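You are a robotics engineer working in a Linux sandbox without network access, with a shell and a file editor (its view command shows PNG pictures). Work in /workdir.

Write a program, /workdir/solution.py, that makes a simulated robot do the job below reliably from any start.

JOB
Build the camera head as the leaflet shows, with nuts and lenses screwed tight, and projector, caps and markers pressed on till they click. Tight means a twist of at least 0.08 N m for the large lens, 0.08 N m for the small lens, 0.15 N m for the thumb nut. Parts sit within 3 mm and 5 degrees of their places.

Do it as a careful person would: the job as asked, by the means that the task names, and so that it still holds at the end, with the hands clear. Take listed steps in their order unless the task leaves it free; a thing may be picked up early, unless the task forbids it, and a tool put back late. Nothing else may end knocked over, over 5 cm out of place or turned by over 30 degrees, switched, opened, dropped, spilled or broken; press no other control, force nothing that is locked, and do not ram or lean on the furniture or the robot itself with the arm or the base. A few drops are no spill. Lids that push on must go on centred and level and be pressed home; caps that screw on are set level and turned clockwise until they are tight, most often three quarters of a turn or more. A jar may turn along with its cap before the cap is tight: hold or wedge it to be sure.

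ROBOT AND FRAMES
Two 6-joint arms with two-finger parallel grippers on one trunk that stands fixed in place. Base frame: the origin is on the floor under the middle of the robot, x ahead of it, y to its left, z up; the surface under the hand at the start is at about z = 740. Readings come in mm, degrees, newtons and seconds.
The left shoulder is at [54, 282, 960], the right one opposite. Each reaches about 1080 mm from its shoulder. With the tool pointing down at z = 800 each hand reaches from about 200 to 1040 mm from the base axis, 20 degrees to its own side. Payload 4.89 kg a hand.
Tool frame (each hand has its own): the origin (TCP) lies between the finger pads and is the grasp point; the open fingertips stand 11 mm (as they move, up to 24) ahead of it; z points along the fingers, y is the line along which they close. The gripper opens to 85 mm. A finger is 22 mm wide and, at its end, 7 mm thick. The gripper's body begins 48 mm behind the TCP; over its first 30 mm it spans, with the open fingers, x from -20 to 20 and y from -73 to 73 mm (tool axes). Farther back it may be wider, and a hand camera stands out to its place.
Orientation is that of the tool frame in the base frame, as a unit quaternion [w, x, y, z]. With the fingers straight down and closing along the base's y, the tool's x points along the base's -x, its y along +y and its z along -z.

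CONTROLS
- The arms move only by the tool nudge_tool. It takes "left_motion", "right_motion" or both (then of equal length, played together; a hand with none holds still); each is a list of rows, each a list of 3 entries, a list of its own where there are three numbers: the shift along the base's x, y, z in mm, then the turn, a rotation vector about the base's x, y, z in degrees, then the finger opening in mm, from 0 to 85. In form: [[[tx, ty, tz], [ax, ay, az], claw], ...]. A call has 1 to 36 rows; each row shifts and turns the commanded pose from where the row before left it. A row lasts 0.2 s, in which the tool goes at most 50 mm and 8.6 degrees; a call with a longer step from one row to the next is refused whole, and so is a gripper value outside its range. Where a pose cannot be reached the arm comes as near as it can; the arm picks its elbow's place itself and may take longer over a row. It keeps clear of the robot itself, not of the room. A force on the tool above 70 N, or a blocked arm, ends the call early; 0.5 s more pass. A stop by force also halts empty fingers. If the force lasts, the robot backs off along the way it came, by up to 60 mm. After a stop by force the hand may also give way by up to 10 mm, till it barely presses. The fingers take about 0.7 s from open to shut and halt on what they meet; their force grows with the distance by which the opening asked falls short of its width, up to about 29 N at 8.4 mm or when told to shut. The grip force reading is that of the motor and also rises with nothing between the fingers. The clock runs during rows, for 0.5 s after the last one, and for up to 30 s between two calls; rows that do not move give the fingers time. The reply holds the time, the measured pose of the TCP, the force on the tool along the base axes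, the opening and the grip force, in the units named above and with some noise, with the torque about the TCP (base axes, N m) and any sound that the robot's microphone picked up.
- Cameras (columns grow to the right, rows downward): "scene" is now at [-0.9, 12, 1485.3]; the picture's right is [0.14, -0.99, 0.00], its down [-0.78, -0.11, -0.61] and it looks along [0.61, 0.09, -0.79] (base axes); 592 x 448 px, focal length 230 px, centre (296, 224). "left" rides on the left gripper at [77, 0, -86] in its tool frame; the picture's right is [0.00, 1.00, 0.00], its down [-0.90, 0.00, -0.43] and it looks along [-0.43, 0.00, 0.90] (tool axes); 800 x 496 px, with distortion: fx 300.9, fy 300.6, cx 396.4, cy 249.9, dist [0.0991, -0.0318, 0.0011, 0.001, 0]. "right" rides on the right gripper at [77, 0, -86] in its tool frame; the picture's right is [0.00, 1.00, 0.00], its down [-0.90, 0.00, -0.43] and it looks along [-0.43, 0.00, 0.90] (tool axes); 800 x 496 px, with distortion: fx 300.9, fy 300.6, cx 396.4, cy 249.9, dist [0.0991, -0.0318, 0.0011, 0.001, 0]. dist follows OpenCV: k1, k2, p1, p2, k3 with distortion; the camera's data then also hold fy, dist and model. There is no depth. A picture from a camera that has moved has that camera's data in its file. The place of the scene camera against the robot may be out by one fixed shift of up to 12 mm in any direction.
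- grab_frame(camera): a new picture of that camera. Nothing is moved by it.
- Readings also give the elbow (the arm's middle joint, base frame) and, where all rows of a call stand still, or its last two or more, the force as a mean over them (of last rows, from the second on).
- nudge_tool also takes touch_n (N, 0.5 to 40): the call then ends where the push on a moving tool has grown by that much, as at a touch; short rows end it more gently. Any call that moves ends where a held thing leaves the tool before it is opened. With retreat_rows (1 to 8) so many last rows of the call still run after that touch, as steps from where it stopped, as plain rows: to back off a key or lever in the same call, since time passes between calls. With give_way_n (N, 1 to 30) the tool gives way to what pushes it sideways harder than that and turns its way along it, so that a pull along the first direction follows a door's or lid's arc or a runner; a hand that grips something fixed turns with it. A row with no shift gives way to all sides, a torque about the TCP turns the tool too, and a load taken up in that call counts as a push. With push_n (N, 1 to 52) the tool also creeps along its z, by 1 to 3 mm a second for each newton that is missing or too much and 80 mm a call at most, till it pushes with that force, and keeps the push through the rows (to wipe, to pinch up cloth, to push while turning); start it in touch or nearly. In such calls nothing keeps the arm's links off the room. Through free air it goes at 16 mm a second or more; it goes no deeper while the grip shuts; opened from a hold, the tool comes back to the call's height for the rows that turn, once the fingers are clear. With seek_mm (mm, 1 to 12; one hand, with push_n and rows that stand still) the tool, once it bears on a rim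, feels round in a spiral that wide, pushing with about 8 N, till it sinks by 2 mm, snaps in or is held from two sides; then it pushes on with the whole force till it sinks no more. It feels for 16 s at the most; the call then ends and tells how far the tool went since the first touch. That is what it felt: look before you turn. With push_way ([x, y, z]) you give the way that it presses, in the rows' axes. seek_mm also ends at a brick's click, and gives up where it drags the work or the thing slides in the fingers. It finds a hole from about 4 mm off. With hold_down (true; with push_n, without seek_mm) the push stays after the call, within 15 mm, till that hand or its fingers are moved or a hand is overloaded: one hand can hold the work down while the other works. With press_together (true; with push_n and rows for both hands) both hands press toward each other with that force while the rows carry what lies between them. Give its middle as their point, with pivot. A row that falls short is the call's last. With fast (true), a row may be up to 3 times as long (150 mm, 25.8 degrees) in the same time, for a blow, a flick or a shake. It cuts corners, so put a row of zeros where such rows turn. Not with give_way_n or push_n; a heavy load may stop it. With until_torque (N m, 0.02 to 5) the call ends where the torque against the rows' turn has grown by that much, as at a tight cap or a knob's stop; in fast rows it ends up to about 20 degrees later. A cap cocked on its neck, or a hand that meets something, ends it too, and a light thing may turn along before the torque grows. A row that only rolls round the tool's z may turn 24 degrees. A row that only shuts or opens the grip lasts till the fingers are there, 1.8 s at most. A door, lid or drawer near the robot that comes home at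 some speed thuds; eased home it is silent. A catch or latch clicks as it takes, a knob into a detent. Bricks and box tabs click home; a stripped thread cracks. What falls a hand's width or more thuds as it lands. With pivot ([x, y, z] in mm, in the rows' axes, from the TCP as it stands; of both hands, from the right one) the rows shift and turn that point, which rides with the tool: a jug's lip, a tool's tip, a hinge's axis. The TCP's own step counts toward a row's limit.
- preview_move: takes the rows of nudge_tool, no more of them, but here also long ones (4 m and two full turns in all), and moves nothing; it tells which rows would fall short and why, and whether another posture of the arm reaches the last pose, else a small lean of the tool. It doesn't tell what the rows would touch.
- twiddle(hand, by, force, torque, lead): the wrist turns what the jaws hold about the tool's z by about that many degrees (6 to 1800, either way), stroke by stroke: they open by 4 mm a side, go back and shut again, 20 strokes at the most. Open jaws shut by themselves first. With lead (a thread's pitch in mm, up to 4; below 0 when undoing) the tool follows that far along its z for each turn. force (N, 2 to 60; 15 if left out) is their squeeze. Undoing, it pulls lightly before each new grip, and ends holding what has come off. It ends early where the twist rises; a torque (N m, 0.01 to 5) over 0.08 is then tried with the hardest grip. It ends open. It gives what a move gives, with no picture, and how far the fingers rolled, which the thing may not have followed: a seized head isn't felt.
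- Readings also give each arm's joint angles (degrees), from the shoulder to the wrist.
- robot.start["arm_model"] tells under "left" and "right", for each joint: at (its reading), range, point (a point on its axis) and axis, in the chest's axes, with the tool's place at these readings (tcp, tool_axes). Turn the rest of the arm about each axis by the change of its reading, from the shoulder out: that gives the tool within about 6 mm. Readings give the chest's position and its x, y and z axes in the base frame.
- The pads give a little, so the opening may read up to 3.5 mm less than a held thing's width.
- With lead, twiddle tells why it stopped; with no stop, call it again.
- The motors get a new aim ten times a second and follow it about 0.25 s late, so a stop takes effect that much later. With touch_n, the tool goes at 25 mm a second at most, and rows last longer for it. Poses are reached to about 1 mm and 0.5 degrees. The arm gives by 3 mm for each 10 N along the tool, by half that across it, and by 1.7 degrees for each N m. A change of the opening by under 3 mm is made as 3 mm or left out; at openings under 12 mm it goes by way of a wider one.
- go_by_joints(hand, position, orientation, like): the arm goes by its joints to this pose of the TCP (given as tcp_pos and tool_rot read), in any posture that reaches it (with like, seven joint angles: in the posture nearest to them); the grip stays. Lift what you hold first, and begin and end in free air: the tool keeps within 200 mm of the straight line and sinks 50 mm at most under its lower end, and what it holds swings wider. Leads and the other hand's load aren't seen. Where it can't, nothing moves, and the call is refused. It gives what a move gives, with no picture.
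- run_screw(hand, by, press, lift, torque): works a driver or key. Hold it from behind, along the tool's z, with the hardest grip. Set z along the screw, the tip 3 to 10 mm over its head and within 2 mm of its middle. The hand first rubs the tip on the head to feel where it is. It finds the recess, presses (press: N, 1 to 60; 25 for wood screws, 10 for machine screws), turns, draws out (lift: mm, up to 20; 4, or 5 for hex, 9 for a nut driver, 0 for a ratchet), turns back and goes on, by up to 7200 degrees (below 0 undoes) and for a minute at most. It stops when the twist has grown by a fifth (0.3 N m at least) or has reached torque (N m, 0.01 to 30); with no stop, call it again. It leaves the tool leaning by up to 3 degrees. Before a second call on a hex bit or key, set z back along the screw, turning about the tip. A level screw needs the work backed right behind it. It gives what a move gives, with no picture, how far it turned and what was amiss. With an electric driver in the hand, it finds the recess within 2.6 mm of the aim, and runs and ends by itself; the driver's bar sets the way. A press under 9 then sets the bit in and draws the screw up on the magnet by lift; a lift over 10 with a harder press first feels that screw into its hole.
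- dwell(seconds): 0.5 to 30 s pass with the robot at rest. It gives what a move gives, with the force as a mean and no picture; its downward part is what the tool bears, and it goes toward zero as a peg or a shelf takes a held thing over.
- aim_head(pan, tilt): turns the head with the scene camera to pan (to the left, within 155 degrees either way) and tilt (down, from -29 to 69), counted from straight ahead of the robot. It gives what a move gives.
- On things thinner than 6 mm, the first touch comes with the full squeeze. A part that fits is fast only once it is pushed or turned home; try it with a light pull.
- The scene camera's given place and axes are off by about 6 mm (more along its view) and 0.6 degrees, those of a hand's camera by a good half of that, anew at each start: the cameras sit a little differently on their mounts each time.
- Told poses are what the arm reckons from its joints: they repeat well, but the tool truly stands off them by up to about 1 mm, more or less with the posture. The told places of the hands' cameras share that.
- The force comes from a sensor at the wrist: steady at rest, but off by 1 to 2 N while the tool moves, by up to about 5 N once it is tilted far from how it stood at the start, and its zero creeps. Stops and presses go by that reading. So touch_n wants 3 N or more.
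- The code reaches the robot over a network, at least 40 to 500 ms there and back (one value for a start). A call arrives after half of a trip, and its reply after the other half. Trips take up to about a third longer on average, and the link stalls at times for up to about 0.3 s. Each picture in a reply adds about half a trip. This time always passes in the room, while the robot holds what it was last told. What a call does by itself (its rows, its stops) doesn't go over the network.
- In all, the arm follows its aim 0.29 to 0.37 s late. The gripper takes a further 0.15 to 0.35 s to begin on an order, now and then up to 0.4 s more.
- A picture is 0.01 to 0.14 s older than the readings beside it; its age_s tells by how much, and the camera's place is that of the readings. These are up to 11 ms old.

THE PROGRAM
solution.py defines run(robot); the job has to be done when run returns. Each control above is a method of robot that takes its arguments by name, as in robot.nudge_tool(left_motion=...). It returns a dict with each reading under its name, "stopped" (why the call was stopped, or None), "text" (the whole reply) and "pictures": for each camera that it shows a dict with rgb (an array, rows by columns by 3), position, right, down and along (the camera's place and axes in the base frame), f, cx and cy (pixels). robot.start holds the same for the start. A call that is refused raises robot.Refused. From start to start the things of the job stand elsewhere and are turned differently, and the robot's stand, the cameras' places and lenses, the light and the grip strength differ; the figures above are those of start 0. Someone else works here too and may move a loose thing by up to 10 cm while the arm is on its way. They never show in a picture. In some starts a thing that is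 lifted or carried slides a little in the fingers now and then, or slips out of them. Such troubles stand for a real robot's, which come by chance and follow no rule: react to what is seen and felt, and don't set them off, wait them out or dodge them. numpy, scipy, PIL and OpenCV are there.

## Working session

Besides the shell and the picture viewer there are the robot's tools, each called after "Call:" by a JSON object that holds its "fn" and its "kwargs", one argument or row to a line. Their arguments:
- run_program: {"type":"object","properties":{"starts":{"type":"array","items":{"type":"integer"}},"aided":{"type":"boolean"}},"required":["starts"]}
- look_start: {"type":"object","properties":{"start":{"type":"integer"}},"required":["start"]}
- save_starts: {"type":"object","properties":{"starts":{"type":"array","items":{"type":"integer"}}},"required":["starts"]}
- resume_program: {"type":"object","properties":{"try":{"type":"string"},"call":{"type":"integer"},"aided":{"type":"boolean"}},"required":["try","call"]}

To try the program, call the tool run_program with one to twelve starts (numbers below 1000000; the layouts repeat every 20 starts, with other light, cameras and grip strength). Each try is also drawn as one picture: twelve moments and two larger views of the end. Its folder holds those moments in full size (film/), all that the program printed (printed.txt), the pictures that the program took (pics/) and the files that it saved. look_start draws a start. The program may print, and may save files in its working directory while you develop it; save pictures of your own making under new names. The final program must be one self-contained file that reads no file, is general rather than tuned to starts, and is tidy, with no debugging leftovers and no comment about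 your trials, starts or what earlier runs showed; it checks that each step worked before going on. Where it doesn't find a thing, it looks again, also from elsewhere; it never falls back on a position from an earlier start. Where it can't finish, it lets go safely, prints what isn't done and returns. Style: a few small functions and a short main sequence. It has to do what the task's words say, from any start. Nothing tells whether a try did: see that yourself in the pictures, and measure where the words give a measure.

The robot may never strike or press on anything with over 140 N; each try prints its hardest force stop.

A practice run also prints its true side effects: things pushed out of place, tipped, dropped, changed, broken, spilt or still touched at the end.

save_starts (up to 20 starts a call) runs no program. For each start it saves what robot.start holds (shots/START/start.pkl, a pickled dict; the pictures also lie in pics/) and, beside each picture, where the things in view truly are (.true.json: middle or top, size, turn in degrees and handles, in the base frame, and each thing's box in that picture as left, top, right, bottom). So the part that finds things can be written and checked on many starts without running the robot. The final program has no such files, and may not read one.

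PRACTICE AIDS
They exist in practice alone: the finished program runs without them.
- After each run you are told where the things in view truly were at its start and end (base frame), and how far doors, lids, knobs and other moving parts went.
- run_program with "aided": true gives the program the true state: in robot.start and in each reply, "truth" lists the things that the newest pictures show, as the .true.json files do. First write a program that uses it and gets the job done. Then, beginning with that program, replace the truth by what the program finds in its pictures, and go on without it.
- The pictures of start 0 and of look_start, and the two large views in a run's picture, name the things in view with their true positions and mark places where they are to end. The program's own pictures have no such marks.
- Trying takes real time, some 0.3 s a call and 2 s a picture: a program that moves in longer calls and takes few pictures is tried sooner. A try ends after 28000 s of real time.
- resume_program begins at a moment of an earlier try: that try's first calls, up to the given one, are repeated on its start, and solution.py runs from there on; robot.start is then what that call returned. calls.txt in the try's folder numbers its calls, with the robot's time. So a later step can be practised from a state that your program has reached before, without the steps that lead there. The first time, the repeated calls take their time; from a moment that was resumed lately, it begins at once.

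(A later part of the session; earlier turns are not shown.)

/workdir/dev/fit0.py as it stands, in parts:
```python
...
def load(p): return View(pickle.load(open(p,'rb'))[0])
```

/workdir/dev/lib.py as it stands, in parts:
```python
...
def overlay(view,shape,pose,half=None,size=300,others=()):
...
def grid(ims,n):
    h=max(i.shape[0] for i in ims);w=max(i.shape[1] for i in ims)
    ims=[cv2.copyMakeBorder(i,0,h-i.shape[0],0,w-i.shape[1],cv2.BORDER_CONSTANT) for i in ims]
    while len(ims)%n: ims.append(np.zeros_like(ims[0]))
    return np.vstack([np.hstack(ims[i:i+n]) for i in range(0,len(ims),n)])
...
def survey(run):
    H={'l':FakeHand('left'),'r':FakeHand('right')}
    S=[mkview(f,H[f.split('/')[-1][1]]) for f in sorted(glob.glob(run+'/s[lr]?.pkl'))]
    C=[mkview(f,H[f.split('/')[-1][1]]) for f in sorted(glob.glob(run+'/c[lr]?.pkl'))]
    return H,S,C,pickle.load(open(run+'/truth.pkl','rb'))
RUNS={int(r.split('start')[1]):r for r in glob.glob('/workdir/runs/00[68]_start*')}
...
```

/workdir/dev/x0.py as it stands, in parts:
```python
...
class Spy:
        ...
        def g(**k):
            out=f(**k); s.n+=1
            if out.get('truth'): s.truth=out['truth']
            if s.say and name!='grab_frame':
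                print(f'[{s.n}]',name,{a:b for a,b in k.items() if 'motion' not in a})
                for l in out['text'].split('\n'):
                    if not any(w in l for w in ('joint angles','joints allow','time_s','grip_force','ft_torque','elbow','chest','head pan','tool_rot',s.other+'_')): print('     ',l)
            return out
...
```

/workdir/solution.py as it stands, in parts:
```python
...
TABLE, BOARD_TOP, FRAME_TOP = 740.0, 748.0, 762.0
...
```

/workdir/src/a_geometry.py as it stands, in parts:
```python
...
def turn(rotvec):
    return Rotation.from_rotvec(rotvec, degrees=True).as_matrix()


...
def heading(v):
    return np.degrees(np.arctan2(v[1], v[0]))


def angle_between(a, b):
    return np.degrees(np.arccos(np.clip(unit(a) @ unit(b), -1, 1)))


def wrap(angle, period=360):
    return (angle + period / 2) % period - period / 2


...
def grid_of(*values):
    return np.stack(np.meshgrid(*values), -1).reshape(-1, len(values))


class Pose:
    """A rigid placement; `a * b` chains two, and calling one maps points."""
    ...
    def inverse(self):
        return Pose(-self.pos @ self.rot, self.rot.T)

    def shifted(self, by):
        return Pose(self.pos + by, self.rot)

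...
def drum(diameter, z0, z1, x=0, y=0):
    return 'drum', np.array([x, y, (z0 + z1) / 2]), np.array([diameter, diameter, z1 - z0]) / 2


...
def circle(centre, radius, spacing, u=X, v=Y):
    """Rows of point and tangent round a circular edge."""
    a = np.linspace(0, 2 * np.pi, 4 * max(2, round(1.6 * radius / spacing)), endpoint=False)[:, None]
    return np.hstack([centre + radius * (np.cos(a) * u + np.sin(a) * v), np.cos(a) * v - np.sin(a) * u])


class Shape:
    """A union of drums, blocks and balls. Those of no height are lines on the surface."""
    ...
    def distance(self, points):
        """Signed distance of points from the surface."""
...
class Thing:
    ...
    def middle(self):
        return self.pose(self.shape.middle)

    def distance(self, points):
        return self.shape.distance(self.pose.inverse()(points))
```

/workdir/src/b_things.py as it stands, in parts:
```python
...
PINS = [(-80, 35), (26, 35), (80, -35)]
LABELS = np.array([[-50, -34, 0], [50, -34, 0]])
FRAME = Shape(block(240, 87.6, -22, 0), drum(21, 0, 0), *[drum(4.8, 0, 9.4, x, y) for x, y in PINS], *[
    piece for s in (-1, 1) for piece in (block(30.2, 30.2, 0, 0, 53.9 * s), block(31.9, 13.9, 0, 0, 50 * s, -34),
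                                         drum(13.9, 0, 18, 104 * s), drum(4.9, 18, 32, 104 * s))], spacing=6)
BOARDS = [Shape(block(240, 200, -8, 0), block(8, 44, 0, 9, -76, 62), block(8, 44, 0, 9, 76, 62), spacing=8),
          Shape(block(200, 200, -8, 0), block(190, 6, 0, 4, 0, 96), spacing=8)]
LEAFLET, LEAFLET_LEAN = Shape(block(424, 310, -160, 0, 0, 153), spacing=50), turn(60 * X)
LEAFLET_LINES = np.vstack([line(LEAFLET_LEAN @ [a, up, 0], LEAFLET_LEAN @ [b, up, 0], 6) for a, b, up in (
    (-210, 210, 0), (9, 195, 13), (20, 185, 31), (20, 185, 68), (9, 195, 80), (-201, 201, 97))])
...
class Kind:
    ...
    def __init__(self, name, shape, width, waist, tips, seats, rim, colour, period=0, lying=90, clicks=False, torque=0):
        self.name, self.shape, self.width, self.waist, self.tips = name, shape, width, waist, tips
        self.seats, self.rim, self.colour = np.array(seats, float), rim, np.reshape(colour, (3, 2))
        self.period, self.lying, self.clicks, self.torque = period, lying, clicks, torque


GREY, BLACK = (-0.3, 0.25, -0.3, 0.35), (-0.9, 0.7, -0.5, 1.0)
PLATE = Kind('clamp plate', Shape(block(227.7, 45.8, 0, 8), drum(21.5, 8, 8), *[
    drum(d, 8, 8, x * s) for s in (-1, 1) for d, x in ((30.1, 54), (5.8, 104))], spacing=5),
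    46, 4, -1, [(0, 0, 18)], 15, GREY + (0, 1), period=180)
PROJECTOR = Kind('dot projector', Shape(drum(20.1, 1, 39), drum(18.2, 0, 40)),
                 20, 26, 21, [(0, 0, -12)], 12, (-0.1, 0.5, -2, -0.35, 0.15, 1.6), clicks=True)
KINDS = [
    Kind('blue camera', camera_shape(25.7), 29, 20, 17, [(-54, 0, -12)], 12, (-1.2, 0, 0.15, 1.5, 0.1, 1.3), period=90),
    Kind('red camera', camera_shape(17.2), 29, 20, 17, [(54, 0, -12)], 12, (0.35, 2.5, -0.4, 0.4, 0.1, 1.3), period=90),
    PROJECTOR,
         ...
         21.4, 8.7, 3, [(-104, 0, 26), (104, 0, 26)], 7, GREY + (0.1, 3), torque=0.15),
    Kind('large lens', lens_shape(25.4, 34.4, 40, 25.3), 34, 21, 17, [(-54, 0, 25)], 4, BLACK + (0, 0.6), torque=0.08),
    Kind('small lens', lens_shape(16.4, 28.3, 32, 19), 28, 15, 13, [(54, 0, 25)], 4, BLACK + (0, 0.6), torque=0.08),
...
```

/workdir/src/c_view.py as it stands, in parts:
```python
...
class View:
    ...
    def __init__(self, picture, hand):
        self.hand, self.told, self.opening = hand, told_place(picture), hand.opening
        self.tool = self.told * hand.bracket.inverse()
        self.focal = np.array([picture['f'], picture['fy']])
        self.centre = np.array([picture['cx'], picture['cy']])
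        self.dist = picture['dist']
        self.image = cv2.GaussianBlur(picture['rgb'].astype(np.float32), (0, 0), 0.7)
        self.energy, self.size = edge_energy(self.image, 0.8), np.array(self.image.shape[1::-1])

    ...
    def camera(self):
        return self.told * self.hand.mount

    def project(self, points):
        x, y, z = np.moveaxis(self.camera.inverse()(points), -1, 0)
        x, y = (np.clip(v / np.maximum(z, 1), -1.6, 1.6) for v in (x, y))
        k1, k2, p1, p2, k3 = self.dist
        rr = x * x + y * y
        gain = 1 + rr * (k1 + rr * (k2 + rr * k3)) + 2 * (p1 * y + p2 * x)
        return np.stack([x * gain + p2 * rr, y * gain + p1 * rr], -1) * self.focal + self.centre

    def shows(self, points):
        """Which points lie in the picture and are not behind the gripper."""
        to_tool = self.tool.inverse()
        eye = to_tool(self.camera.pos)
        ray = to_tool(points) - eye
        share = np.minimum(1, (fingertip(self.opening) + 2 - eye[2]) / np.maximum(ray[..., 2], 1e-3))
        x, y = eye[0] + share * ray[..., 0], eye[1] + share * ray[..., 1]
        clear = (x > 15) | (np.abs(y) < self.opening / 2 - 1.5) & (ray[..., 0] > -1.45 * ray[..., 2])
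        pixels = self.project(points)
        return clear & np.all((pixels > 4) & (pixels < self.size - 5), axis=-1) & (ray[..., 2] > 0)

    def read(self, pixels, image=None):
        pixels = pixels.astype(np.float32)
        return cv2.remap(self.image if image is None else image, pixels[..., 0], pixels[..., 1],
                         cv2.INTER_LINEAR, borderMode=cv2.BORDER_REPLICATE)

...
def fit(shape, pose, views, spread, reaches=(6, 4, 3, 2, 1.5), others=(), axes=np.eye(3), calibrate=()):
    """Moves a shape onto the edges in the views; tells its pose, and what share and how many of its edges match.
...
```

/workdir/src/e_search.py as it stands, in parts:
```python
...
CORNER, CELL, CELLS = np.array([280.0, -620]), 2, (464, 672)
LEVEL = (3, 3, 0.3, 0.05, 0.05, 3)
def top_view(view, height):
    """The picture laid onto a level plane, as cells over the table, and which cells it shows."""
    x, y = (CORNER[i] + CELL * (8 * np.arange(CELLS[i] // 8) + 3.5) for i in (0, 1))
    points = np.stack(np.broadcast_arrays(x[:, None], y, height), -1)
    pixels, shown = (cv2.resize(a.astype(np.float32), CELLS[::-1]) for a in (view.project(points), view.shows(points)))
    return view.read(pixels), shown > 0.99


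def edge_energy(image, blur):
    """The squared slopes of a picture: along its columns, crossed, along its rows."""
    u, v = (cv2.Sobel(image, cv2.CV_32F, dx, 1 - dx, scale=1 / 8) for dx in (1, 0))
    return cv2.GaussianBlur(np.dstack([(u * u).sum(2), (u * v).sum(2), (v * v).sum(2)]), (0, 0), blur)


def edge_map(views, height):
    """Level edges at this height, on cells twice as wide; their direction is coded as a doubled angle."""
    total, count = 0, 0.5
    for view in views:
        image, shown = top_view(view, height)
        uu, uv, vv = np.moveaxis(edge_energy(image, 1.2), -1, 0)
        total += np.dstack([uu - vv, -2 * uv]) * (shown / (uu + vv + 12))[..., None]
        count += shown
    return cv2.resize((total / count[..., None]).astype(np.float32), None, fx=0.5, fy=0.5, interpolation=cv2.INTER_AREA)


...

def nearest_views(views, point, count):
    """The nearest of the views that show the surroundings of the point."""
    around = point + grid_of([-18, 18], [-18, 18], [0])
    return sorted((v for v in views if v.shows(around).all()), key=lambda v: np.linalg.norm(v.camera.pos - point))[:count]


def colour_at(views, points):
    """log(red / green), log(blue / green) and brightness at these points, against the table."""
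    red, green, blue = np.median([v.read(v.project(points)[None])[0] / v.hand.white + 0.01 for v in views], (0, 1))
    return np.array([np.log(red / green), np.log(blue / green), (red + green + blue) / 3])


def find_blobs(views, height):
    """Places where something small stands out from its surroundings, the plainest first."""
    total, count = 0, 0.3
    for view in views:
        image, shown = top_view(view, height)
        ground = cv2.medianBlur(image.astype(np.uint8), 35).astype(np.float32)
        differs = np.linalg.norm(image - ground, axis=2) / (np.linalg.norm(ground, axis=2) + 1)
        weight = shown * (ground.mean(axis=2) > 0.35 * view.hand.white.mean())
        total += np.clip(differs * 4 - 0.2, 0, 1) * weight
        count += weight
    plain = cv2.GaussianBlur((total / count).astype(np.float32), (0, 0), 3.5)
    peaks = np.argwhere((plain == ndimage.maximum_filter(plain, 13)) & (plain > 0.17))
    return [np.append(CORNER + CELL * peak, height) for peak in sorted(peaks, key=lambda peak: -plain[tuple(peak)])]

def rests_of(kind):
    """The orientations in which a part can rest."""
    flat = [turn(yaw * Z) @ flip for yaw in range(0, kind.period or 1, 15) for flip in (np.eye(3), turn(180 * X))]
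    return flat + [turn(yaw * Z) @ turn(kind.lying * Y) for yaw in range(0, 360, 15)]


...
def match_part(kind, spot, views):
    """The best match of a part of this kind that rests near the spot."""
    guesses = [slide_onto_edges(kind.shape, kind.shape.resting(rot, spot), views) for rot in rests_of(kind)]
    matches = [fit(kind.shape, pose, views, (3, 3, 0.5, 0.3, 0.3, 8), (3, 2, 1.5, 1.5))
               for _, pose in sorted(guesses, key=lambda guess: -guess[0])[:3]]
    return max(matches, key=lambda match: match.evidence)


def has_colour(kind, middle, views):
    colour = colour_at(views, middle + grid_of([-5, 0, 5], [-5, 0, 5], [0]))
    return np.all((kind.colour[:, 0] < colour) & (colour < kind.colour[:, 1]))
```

```bash
cd /workdir && python3 - <<'EOF'
s=open('/workdir/src/e_search.py').read()
a=s.index("def edge_map("); b=s.index("def nearest_views(")
new='''def hues(rgb):
    """log(red / green), log(blue / green) and brightness of colours given against the table's."""
    red, green, blue = np.moveaxis(rgb + 0.01, -1, 0)
    return np.stack([np.log(red / green), np.log(blue / green), (red + green + blue) / 3], -1)


def within(colour, bounds):
    return np.all((colour > bounds[::2]) & (colour < bounds[1::2]), axis=-1)


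def fused(views, height, measure):
    """The mean over the views of a measure of their top views."""
    total, count = 0, 0.5
    for view in views:
        image, shown = top_view(view, height)
        total += np.atleast_3d(measure(image, view.hand.white)) * shown[..., None]
        count += shown[..., None]
    return (total / count).astype(np.float32)


def edge_directions(image, white):
    """Edges as vectors at twice their angle, so that the two ways along an edge count alike."""
    uu, uv, vv = np.moveaxis(edge_energy(image, 1.2), -1, 0)
    return np.dstack([uu - vv, -2 * uv]) / (uu + vv + 12)[..., None]


def find_outline(lines, patches, height, views, yaws, avoid=()):
    """The pose at this height that best matches level edges `lines`, and `patches` of points and their colour."""
    def coarse(z, measure):
        return cv2.resize(fused(views, height + z, measure), None, fx=0.5, fy=0.5, interpolation=cv2.INTER_AREA)

    def gathered(image, points, weights):
        kernel = np.zeros((2 * half + 1,) * 2, np.float32)
        np.add.at(kernel, tuple(np.round(points[:, :2] / (2 * CELL)).astype(int).T + half), weights)
        return cv2.filter2D(image, -1, kernel, borderType=cv2.BORDER_CONSTANT)

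    half = int(np.hypot(lines[:, 0], lines[:, 1]).max() / (2 * CELL)) + 2
    edges = [(coarse(z, edge_directions), lines[lines[:, 2].round() == z]) for z in np.unique(lines[:, 2].round())]
    colours = [(coarse(0, lambda image, white: within(hues(image / white), bounds)), at) for at, bounds in patches]
    cells = np.insert(CORNER + CELL * (2 * np.indices(np.array(CELLS) // 2).transpose(1, 2, 0) + 0.5), 2, height, -1)
    free = np.all([cells[..., 2] > 0] + [thing.distance(cells) > 30 for thing in avoid], axis=0)
    best = -np.inf, None
    for yaw in yaws:
        spin = turn(yaw * Z).T
        score = sum(gathered(image, points @ spin, 0.25 / len(points)) for image, points in colours)
        for image, rows in edges:
            doubled = 2 * np.radians(yaw + heading(rows[:, 3:].T))
            for channel, weights in enumerate((np.cos(doubled), np.sin(doubled))):
                score += gathered(image[..., channel], rows[:, :3] @ spin, weights / len(lines))
        top = np.unravel_index(np.argmax(score * free), score.shape)
        if score[top] > best[0]:
            best = score[top], Pose(cells[top], turn(yaw * Z))
    return best[1]


def top_lines(shape, z=0):
    return shape.creases[np.abs(shape.creases[:, 2] - z) < 0.1] - [0, 0, z, 0, 0, 0]


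def find_frame(views):
    labels = [(grid_of(x + np.arange(-12, 13, 4), [-38, -30], [0]), colour) for x, colour in ((-50, BLUE), (50, RED))]
    return find_outline(top_lines(FRAME), labels, FRAME_TOP, views, range(0, 360, 3))


def find_board(shape, views, avoid):
    wood = grid_of(*[np.arange(-90, 91, 15)] * 2, [0]), WOOD
    pose = find_outline(top_lines(shape), [wood], BOARD_TOP, views, range(-132, -47, 3), avoid)
    return fit(shape, pose, nearest_views(views, pose.pos, 4), LEVEL).pose


def find_leaflet(views, avoid):
    return find_outline(LEAFLET_LINES, [], TABLE, views, range(-126, -53, 2), avoid) * Pose(rot=LEAFLET_LEAN)


def find_plate(views):
    dark = grid_of(np.arange(-108, 109, 8), [-19, 19], [0]), PLATE.colour
    poses = [find_outline(top_lines(PLATE.shape, 8), [dark], top, views, range(0, 180, 3)) for top in (765, 752)]
    return max((fit(PLATE.shape, pose.shifted(-8 * Z), nearest_views(views, pose.pos, 4) or views, (3, 3, 4, 2, 2, 3))
                for pose in poses), key=lambda match: match.quality)


def calibrate(hand, frame, views):
    """Corrects the place of a hand's camera from its views of the frame; returns the frame's match."""
    tries = []
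    for shift in (0 * X, 4 * X, -4 * X, 4 * Y, -4 * Y):
        hand.mount = Pose()
        tries.append((fit(FRAME, frame.shifted(shift), views, (10, 10, 0.3, 0.05, 0.05, 3),
                          (12, 10, 8, 6, 5, 4, 3, 2, 1.5, 1.5), calibrate=[hand]), hand.mount))
    match, hand.mount = max(tries, key=lambda one: one[0].quality)
    return match


'''
s=s[:a]+new+s[b:]
a=s.index("def colour_at("); b=s.index("def rests_of(")
new='''def colour_at(views, points):
    return hues(np.median([view.read(view.project(points)[None])[0] / view.hand.white for view in views], (0, 1)))


def stands_out(image, white):
    ground = cv2.medianBlur(image.astype(np.uint8), 35).astype(np.float32)
    differs = np.linalg.norm(image - ground, axis=2) / (np.linalg.norm(ground, axis=2) + 1)
    return np.clip(differs * 4 - 0.2, 0, 1) * (ground.mean(axis=2) > 0.35 * white.mean())


def find_blobs(views, height):
    """Places where something small stands out from its surroundings, the plainest first."""
    plain = cv2.GaussianBlur(fused(views, height, stands_out), (0, 0), 3.5)
    peaks = np.argwhere((plain == ndimage.maximum_filter(plain, 13)) & (plain > 0.15))
    return [np.append(CORNER + CELL * peak, height) for peak in sorted(peaks, key=lambda peak: -plain[tuple(peak)])]


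'''
s=s[:a]+new+s[b:]
a=s.index("def has_colour(")
s=s[:a]+'''def has_colour(kind, middle, views):
    return within(colour_at(views, middle + grid_of([-5, 0, 5], [-5, 0, 5], [0])), kind.colour)
'''
open('/workdir/src/e_search.py','w').write(s)
s=open('/workdir/src/b_things.py').read()
s=s.replace("LABELS = np.array([[-50, -34, 0], [50, -34, 0]])\n","")
s=s.replace("np.reshape(colour, (3, 2))","colour")
s=s.replace("GREY, BLACK = (-0.3, 0.25, -0.3, 0.35), (-0.9, 0.7, -0.5, 1.0)\n","""BLUE, RED, BRASS = (-2, -0.03, 0.15, 2, 0.1, 2), (0.3, 3, -0.4, 0.4, 0.1, 2), (-0.1, 0.5, -2, -0.35, 0.15, 1.6)
WOOD, BLACK, GREY = (0.05, 0.35, -0.6, -0.1, 0.4, 1.3), (-0.9, 0.7, -0.5, 1, 0, 0.6), (-0.3, 0.25, -0.3, 0.35)
""")
s=s.replace("(-0.1, 0.5, -2, -0.35, 0.15, 1.6), clicks","BRASS, clicks").replace("(-1.2, 0, 0.15, 1.5, 0.1, 1.3)","BLUE").replace("(0.35, 2.5, -0.4, 0.4, 0.1, 1.3)","RED").replace("BLACK + (0, 0.6)","BLACK").replace("GREY + (0, 1), period","GREY + (0, 0.55), period")
open('/workdir/src/b_things.py','w').write(s)
EOF
cat > dev/p1.py <<'EOF'
from lib import *
out={}
for s,run in sorted(RUNS.items()):
    H,S,C,T=survey(run); t0=time.time()
    for h in H.values(): h.white=np.median([np.median(v.image[:280].reshape(-1,3),0) for v in S if v.hand is h],0)
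    def err(p,name,per):
        t=min((x for x in T if name in x['name']),key=lambda x:np.linalg.norm(np.array(x['centre'][:2])-p.pos[:2]),default=None)
        return '-' if t is None else f"{name} {(p.pos[:2]-t['centre'][:2]).round()} {wrap(heading(p.rot[:,0])-t['yaw'],per):.0f}"
    F=find_frame(S); e=[err(F,'frame',360)]
    for h in H.values():
        m=calibrate(h,F,[v for v in S+C if v.hand is h]); e.append(f'{m.quality:.2f}')
    F=m.pose; e.append(err(F,'frame',360)); th=[Thing(FRAME,F)]
    for B in BOARDS:
        th.append(Thing(B,find_board(B,S,th))); e.append(err(th[-1].pose,'board',360))
    m=find_plate(S); e.append(err(m.pose,'plate',180)+f' z{m.pose.pos[2]:.1f} {m.quality:.2f}'); th.append(Thing(PLATE.shape,m.pose))
    p=find_leaflet(S,th); e.append(err(p*Pose(rot=LEAFLET_LEAN.T)*Pose([0,96.5,0]),'leaflet',360)); th.append(Thing(LEAFLET,p))
    print(s,' | '.join(e),f'{time.time()-t0:.1f}s')
    out[s]=({k:(h.mount.pos,h.mount.rot,h.white) for k,h in H.items()},[(t.pose.pos,t.pose.rot) for t in th])
pickle.dump(out,open('fix.pkl','wb'))
EOF
cd dev && python3 p1.py
```

```text
0 frame [-3. -2.] -1 | 0.71 | 0.68 | frame [ 1. -1.] -0 | board [-0.  0.] 0 | board [1. 0.] -0 | plate [ 1. -1.] 0 z757.4 0.61 | leaflet [2. 1.] 0 15.1s
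1 frame [-6. -2.] 1 | 0.64 | 0.64 | frame [-1.  1.] -0 | board [-2. -1.] 0 | board [-1. -1.] 0 | plate [-1.  0.] 0 z757.2 0.58 | leaflet [2. 4.] 0 14.3s
3 frame [ 0. -1.] -1 | 0.73 | 0.66 | frame [-0.  0.] 0 | board [-1. -2.] 0 | board [-1. -1.] -0 | plate [-1. -1.] 0 z757.8 0.60 | leaflet [-0.  1.] 0 15.4s
6 frame [ 0. -4.] 0 | 0.72 | 0.68 | frame [-1. -0.] 0 | board [-1. -0.] 0 | board [-1. -2.] -0 | plate [-1. -0.] 0 z756.6 0.66 | leaflet [0. 4.] 0 16.2s
8 frame [8. 0.] -1 | 0.70 | 0.71 | frame [-1. -0.] -0 | board [-1. -1.] -0 | board [ 0. -1.] -0 | plate [ 1. -0.] -0 z754.0 0.59 | leaflet [-2. -1.] 0 15.7s
9 frame [-3.  2.] -0 | 0.71 | 0.74 | frame [ 1. -1.] 0 | board [ 0. -1.] 0 | board [1. 1.] 0 | plate [ 1. -0.] -0 z755.9 0.71 | leaflet [-0.  1.] 0 16.6s
12 frame [2. 1.] 1 | 0.73 | 0.74 | frame [ 0. -1.] -0 | board [-1. -1.] -0 | board [-1. -1.] 0 | plate [-1. -1.] -0 z756.4 0.73 | leaflet [-2.  4.] 1 15.8s
14 frame [3. 1.] 0 | 0.57 | 0.60 | frame [-1.  0.] -0 | board [-1.  1.] 0 | board [-1. -0.] 0 | plate [-1. -0.] -0 z757.4 0.54 | leaflet [ 5. -0.] -1 16.3s
15 frame [ 5. -2.] 0 | 0.72 | 0.77 | frame [1. 0.] -0 | board [ 1. -0.] 0 | board [1. 1.] -0 | plate [1. 0.] -0 z757.6 0.70 | leaflet [ 3. -1.] 0 15.8s
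16 frame [-4.  0.] 1 | 0.69 | 0.73 | frame [-0. -1.] 0 | board [ 0. -1.] -0 | board [-0. -2.] -0 | plate [-0. -1.] -0 z757.3 0.70 | leaflet [ 2. -1.] 1 15.2s
18 frame [-4.  2.] 1 | 0.71 | 0.75 | frame [-1.  0.] 0 | board [-0. -1.] -0 | board [-0. -0.] 0 | plate [-1. -1.] -0 z756.5 0.74 | leaflet [1. 2.] 0 14.6s
```

```bash
cd /workdir && cat >> src/e_search.py <<'EOF'


def level_under(point, supports):
    """The height of the table, or of the highest of the supports, under a point."""
    heights = np.arange(TABLE, TABLE + 50)
    column = point * [1, 1, 0] + (heights[:, None] - 0.4) * Z
    return heights[np.any([heights == TABLE] + [thing.distance(column) < 0 for thing in supports], axis=0)].max()


def find_parts(wanted, spots, views, supports, known):
    """Tells which of the wanted kinds lie at the spots, besides the known things."""
    matches, wanted, found = [], list(wanted), []
    for spot in spots:
        close = nearest_views(views, spot, 3)
        for kind in set(wanted):
            if close and has_colour(kind, spot, close):
                match = match_part(kind, spot * [1, 1, 0] + level_under(spot, supports) * Z, close)
                if match.quality > 0.3 and has_colour(kind, match.pose(kind.shape.middle), close):
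                    matches.append((match.evidence, Thing(kind.shape, match.pose, kind)))
    for _, part in sorted(matches, key=lambda one: -one[0]):
        skin = part.pose(part.shape.skin)
        if part.kind in wanted and all(thing.distance(skin).min() > -4 < thing.distance(part.middle) for thing in known + found):
            wanted.remove(part.kind)
            found.append(part)
    return found
EOF
cat > dev/p2.py <<'EOF'
from lib import *
FIX=pickle.load(open('fix.pkl','rb'))
def setup(s):
    H,S,C,T=survey(RUNS[s])
    for k,(p,r,w) in FIX[s][0].items(): H[k].mount=Pose(p,r); H[k].white=w
    th=[Thing(sh,Pose(*p)) for sh,p in zip([FRAME]+BOARDS+[PLATE.shape,LEAFLET],FIX[s][1])]
    return H,S,C,T,th
if __name__=='__main__':
  for s in ([int(a) for a in sys.argv[1:]] or sorted(RUNS)):
    H,S,C,T,th=setup(s); t0=time.time(); V=S+C
    spots=[p for p in find_blobs(V,752) if all(t.distance(p+dz*Z)>3 for t,dz in ((th[0],0),(th[3],9),(th[4],0)))]
    wanted=[k for k in KINDS if k is not PLATE for _ in k.seats]
    found=find_parts(wanted,spots,V,th[1:3],[th[0],th[3],th[4]])
    print('==',s,len(spots),'spots',len(found),'found',f'{time.time()-t0:.0f}s')
    seen=set()
    for t in T:
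        k=[k for k in KINDS if k.name==t['name'] and k is not PLATE]
        c=np.array(t['centre'],float)
        if not k or any(np.linalg.norm(c-o)<6 for o in seen): continue
        seen.add(tuple(c)); k=k[0]
        f=min([f for f in found if f.kind is k],key=lambda f:np.linalg.norm(f.middle-c),default=None)
        ds=min(np.linalg.norm((p-c)[:2]) for p in spots)
        if f is None or np.linalg.norm(f.middle-c)>4 or abs(angle_between(f.pose.axis,Z)-t['tilt'])>8:
            close=nearest_views(V,c,3); m=match_part(k,c*[1,1,0]+level_under(c,th[1:3])*Z,close) if close else None
            print('  ',t['name'],c,t['tilt'],'spot',round(ds),'->',None if f is None else (f.middle.round(),round(angle_between(f.pose.axis,Z))), m and (round(m.quality,2),round(m.evidence,1),colour_at(close,c+grid_of([-5,0,5],[-5,0,5],[0])).round(2)),len(close))
EOF
cd dev && (python3 p2.py 0 1 3 6 8 9 > /tmp/a.txt & python3 p2.py 12 14 15 16 18 > /tmp/b.txt; wait); cat /tmp/a.txt /tmp/b.txt
```

```text
== 0 63 spots 12 found 35s
   large lens cap [643. 489. 745.] 0 spot 3 -> (array([1186.,   25.,  759.]), 90) (np.float64(0.77), np.float64(49.4), array([-0.02,  0.07,  0.6 ], dtype=float32)) 3
   small lens cap [761. 181. 745.] 0 spot 3 -> (array([1118.,   45.,  756.]), 90) (np.float64(0.55), np.float64(23.4), array([-0.04,  0.08,  0.82], dtype=float32)) 3
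   thumb nut [ 801. -114.  747.] 0 spot 2 -> (array([1181.,   28.,  751.]), 90) (np.float64(0.53), np.float64(20.0), array([-0.08,  0.14,  1.29], dtype=float32)) 3
   tracking marker [740. -17. 748.] 85 spot 9 -> (array([525.,   5., 748.]), 85) (np.float64(0.39), np.float64(8.3), array([-0.02,  0.06,  0.5 ], dtype=float32)) 3
== 1 66 spots 12 found 40s
   small lens cap [654. 251. 751.] 23 spot 7 -> (array([1154.,  -11.,  756.]), 90) (np.float64(0.34), np.float64(4.5), array([-0.04,  0.11,  0.61], dtype=float32)) 3
   thumb nut [703. -78. 747.] 0 spot 6 -> (array([ 610., -223.,  747.]), 0) (np.float64(0.4), np.float64(9.1), array([ 0.02, -0.03,  0.28], dtype=float32)) 3
   tracking marker [ 862. -250.  748.] 85 spot 13 -> (array([ 874., -182.,  748.]), 85) (np.float64(0.38), np.float64(7.5), array([-0.07,  0.03,  0.88], dtype=float32)) 3
== 3 53 spots 12 found 27s
   thumb nut [756.  74. 747.] 0 spot 4 -> (array([580., 105., 747.]), 0) (np.float64(0.44), np.float64(12.7), array([-0.03,  0.03,  0.73], dtype=float32)) 3
   tracking marker [ 567. -152.  748.] 85 spot 10 -> (array([ 589., -209.,  748.]), 85) (np.float64(0.35), np.float64(4.8), array([-0.02,  0.09,  0.67], dtype=float32)) 3
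   tracking marker [757.  11. 748.] 85 spot 10 -> (array([ 589., -209.,  748.]), 85) (np.float64(0.35), np.float64(5.2), array([-0.03,  0.02,  0.46], dtype=float32)) 3
== 6 45 spots 11 found 27s
   blue camera [717. 241. 765.] 18 spot 7 -> None (np.float64(0.19), np.float64(-12.8), array([-0.39,  0.69,  0.39], dtype=float32)) 3
== 8 63 spots 12 found 39s
   small lens [498. 187. 756.] 0 spot 3 -> (array([1050.,  713.,  754.]), 90) (np.float64(0.42), np.float64(18.7), array([0.03, 0.05, 0.2 ], dtype=float32)) 3
   small lens cap [573. 269. 751.] 21 spot 3 -> (array([1046.,  221.,  756.]), 90) (np.float64(0.48), np.float64(17.3), array([-0.04,  0.06,  0.67], dtype=float32)) 3
   thumb nut [753.  74. 747.] 0 spot 2 -> (array([ 825., -204.,  747.]), 0) (np.float64(0.5), np.float64(19.8), array([-0.03,  0.03,  0.79], dtype=float32)) 3
== 9 63 spots 12 found 35s
== 12 69 spots 12 found 33s
   large lens cap [912. 229. 745.] 0 spot 5 -> (array([912., 228., 745.]), 180) (np.float64(0.65), np.float64(54.9), array([-0.04,  0.08,  0.73], dtype=float32)) 3
   small lens cap [669. 343. 751.] 21 spot 1 -> (array([1146.,  -37.,  756.]), 90) (np.float64(0.47), np.float64(23.9), array([-0.05,  0.09,  0.73], dtype=float32)) 3
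   thumb nut [ 573. -309.  747.] 0 spot 3 -> (array([ 513., -288.,  746.]), 0) (np.float64(0.56), np.float64(23.7), array([-0.05,  0.06,  1.22], dtype=float32)) 3
== 14 62 spots 12 found 38s
   large lens cap [925. 446. 745.] 0 spot 18 -> (array([396., 206., 759.]), 90) (np.float64(0.52), np.float64(35.8), array([-0.05,  0.11,  0.73], dtype=float32)) 3
   small lens cap [738. 342. 753.] 0 spot 15 -> (array([ 404., -534.,  756.]), 90) (np.float64(0.44), np.float64(20.2), array([-0.05,  0.11,  0.72], dtype=float32)) 3
   thumb nut [848. 123. 747.] 0 spot 8 -> (array([397., 212., 751.]), 90) (np.float64(0.49), np.float64(16.2), array([ 0.  , -0.  ,  0.46], dtype=float32)) 3
   thumb nut [ 890. -120.  747.] 0 spot 7 -> (array([ 397., -356.,  751.]), 90) (np.float64(0.48), np.float64(15.8), array([-0.02, -0.01,  0.63], dtype=float32)) 3
== 15 72 spots 12 found 40s
   tracking marker [ 661. -199.  756.] 85 spot 9 -> (array([542., -87., 748.]), 85) (np.float64(0.5), np.float64(17.7), array([ 0.06, -0.06,  0.63], dtype=float32)) 3
== 16 44 spots 11 found 25s
   dot projector [1098.  235.  750.] 90 spot 15 -> None None 0
== 18 60 spots 12 found 36s
```

```bash
cd /workdir/dev && cat > p3.py <<'EOF'
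from p2 import *
ims=[]
for s in (0,14):
    H,S,C,T,th=setup(s); V=S+C
    rgb=fused(V,752,lambda im,w:im/w*200); f=fused(V,752,stands_out)
    im=np.clip(rgb[:,:,::-1],0,255).astype(np.uint8).copy(); g=cv2.cvtColor((f*255).astype(np.uint8),cv2.COLOR_GRAY2BGR)
    for p in find_blobs(V,752):
        c=((p[:2]-CORNER)/CELL).astype(int); cv2.circle(g,(int(c[1]),int(c[0])),10,(0,0,255),1)
    ims+=[im[::-1,::-1],g[::-1,::-1]]
cv2.imwrite('../view/a.png',grid(ims,2))
EOF
python3 p3.py
```

```text
(no output)
```

View /workdir/view/a.png

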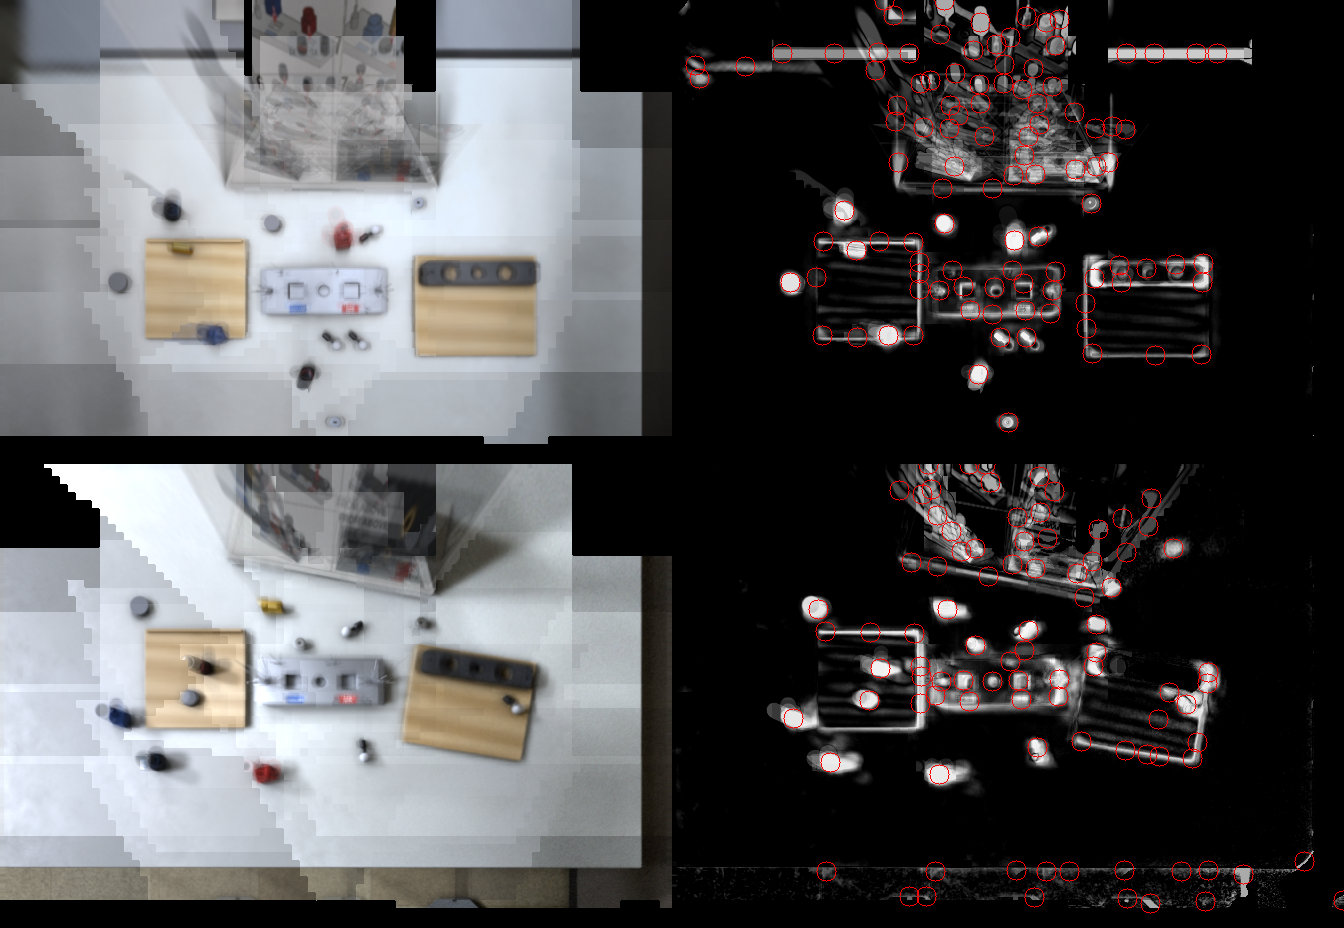

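```bash
cd /workdir && python3 - <<'EOF'
s=open('/workdir/src/c_view.py').read()
s=s.replace("""        self.tool = self.told * hand.bracket.inverse()
""","""        self.tool, self.leaflet = self.told * hand.bracket.inverse(), None
""")
s=s.replace('''        """Which points lie in the picture and are not behind the gripper."""''','''        """Which points lie in the picture and are not behind the gripper or the leaflet."""''')
s=s.replace('''        pixels = self.project(points)
        return clear &''','''        if self.leaflet:
            eye, end = (self.leaflet.pose.inverse()(p) for p in (self.camera.pos, points))
            crossing = eye + (end - eye) * eye[2] / np.maximum(eye[2] - end[..., 2:], 1e-3)
            clear &= (end[..., 2] > 0) | (LEAFLET.distance(crossing) > 5)
        pixels = self.project(points)
        return clear &''')
open('/workdir/src/c_view.py','w').write(s)
s=open('/workdir/src/e_search.py').read()
a=s.index('    plain = cv2.GaussianBlur(fused'); b=s.index("def rests_of(")
s=s[:a]+'''    marks = fused(views, height, stands_out)[..., 0]
    uu, uv, vv = (ndimage.gaussian_filter(marks, 5, order) * 25 for order in ((2, 0), (1, 1), (0, 2)))
    plain = -(uu + vv) / 2 - np.hypot((uu - vv) / 2, uv)
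    peaks = np.argwhere((plain == ndimage.maximum_filter(plain, 11)) & (plain > 0.04))
    return [np.append(CORNER + CELL * peak, height) for peak in sorted(peaks, key=lambda peak: -plain[tuple(peak)])]


'''+s[b:]
open('/workdir/src/e_search.py','w').write(s)
s=open('/workdir/dev/p2.py').read()
s=s.replace("    return H,S,C,T,th","    for v in S+C: v.leaflet=th[4]\n    return H,S,C,T,th")
open('/workdir/dev/p2.py','w').write(s)
EOF
cd dev && cat > p3.py <<'EOF'
from p2 import *
for s in sorted(RUNS):
    H,S,C,T,th=setup(s); V=S+C
    marks=fused(V,752,stands_out)[...,0]
    uu, uv, vv = (ndimage.gaussian_filter(marks, 5, order) * 25 for order in ((2, 0), (1, 1), (0, 2)))
    plain = -(uu + vv) / 2 - np.hypot((uu - vv) / 2, uv)
    spots=[p for p in find_blobs(V,752) if all(t.distance(p+dz*Z)>3 for t,dz in ((th[0],0),(th[3],9),(th[4],0)))]
    val=lambda p:plain[tuple(((p[:2]-CORNER)/CELL).astype(int))]
    P=[t for t in T if t['name'] in [k.name for k in KINDS] and 'plate' not in t['name']]
    d=np.array([[np.linalg.norm(p[:2]-t['centre'][:2]) for p in spots] for t in P])
    print(s,len(spots),'weak/off:',[(t['name'],round(d[i].min()),round(float(val(spots[d[i].argmin()])),2)) for i,t in enumerate(P) if d[i].min()>11 or val(spots[d[i].argmin()])<.09],'false:',[round(float(val(p)),2) for j,p in enumerate(spots) if d[:,j].min()>25][:8])
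ims=[]
for s,name,c in ((12,'large lens cap',[912,229,745]),(0,'tracking marker',[740,-17,748]),(3,'tracking marker',[567,-152,748]),(1,'thumb nut',[703,-78,747])):
    H,S,C,T,th=setup(s); V=S+C; k=[k for k in KINDS if k.name==name][0]; c=np.array(c,float)
    close=nearest_views(V,c,3); m=match_part(k,c*[1,1,0]+740*Z,close)
    ims+=[overlay(v,k.shape,m.pose,size=220) for v in close]+[overlay(close[0],Shape(drum(1,0,1)),Pose(m.pose(k.shape.middle)),half=35,size=220)]
cv2.imwrite('../view/a.png',grid(ims,8))
EOF
python3 p3.py
```

```text
0 32 weak/off: [('dot projector', 12, 0.18), ('tracking marker', 13, 0.18), ('tracking marker', 14, 0.15)] false: [0.14, 0.13, 0.13, 0.12, 0.12, 0.1, 0.1, 0.1]
1 53 weak/off: [('red camera', 16, 0.11), ('large lens', 19, 0.06), ('dot projector', 13, 0.14), ('tracking marker', 12, 0.12), ('tracking marker', 11, 0.1), ('tracking marker', 13, 0.08)] false: [0.17, 0.16, 0.15, 0.15, 0.11, 0.11, 0.11, 0.1]
3 34 weak/off: [('tracking marker', 13, 0.16), ('tracking marker', 11, 0.18)] false: [0.18, 0.13, 0.11, 0.11, 0.09, 0.09, 0.08, 0.07]
6 37 weak/off: [('blue camera', 13, 0.12), ('large lens', 15, 0.14), ('dot projector', 13, 0.17), ('tracking marker', 12, 0.17), ('tracking marker', 11, 0.08)] false: [0.2, 0.14, 0.12, 0.11, 0.1, 0.1, 0.09, 0.07]
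8 48 weak/off: [('blue camera', 13, 0.14), ('red camera', 11, 0.17), ('large lens', 12, 0.12), ('large lens cap', 14, 0.1), ('small lens cap', 11, 0.15), ('dot projector', 12, 0.13)] false: [0.22, 0.18, 0.17, 0.15, 0.14, 0.13, 0.11, 0.1]
9 38 weak/off: [('red camera', 11, 0.16), ('large lens', 12, 0.15), ('dot projector', 13, 0.14), ('tracking marker', 14, 0.13), ('tracking marker', 20, 0.13), ('tracking marker', 13, 0.16)] false: [0.14, 0.14, 0.13, 0.12, 0.12, 0.12, 0.11, 0.11]
12 43 weak/off: [('red camera', 16, 0.15), ('dot projector', 13, 0.12), ('tracking marker', 15, 0.18), ('tracking marker', 12, 0.16)] false: [0.16, 0.15, 0.15, 0.13, 0.13, 0.12, 0.1, 0.1]
14 46 weak/off: [('blue camera', 12, 0.12), ('red camera', 13, 0.16), ('small lens cap', 18, 0.19), ('dot projector', 12, 0.15), ('tracking marker', 13, 0.16), ('tracking marker', 15, 0.16), ('tracking marker', 5, 0.08)] false: [0.23, 0.17, 0.17, 0.14, 0.13, 0.12, 0.12, 0.1]
15 39 weak/off: [('blue camera', 16, 0.13), ('large lens cap', 14, 0.1), ('dot projector', 12, 0.14), ('tracking marker', 14, 0.11), ('tracking marker', 12, 0.17), ('tracking marker', 11, 0.14)] false: [0.15, 0.14, 0.13, 0.12, 0.12, 0.11, 0.1, 0.1]
16 33 weak/off: [('blue camera', 17, 0.18), ('large lens', 20, 0.14), ('large lens cap', 13, 0.12), ('dot projector', 19, 0.15), ('tracking marker', 11, 0.2), ('tracking marker', 12, 0.18), ('tracking marker', 12, 0.18)] false: [0.18, 0.17, 0.13, 0.12, 0.11, 0.1, 0.1, 0.09]
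18 37 weak/off: [('blue camera', 13, 0.15), ('red camera', 18, 0.15), ('large lens', 19, 0.14), ('tracking marker', 14, 0.14)] false: [0.18, 0.14, 0.11, 0.09, 0.09, 0.07, 0.07, 0.07]
```

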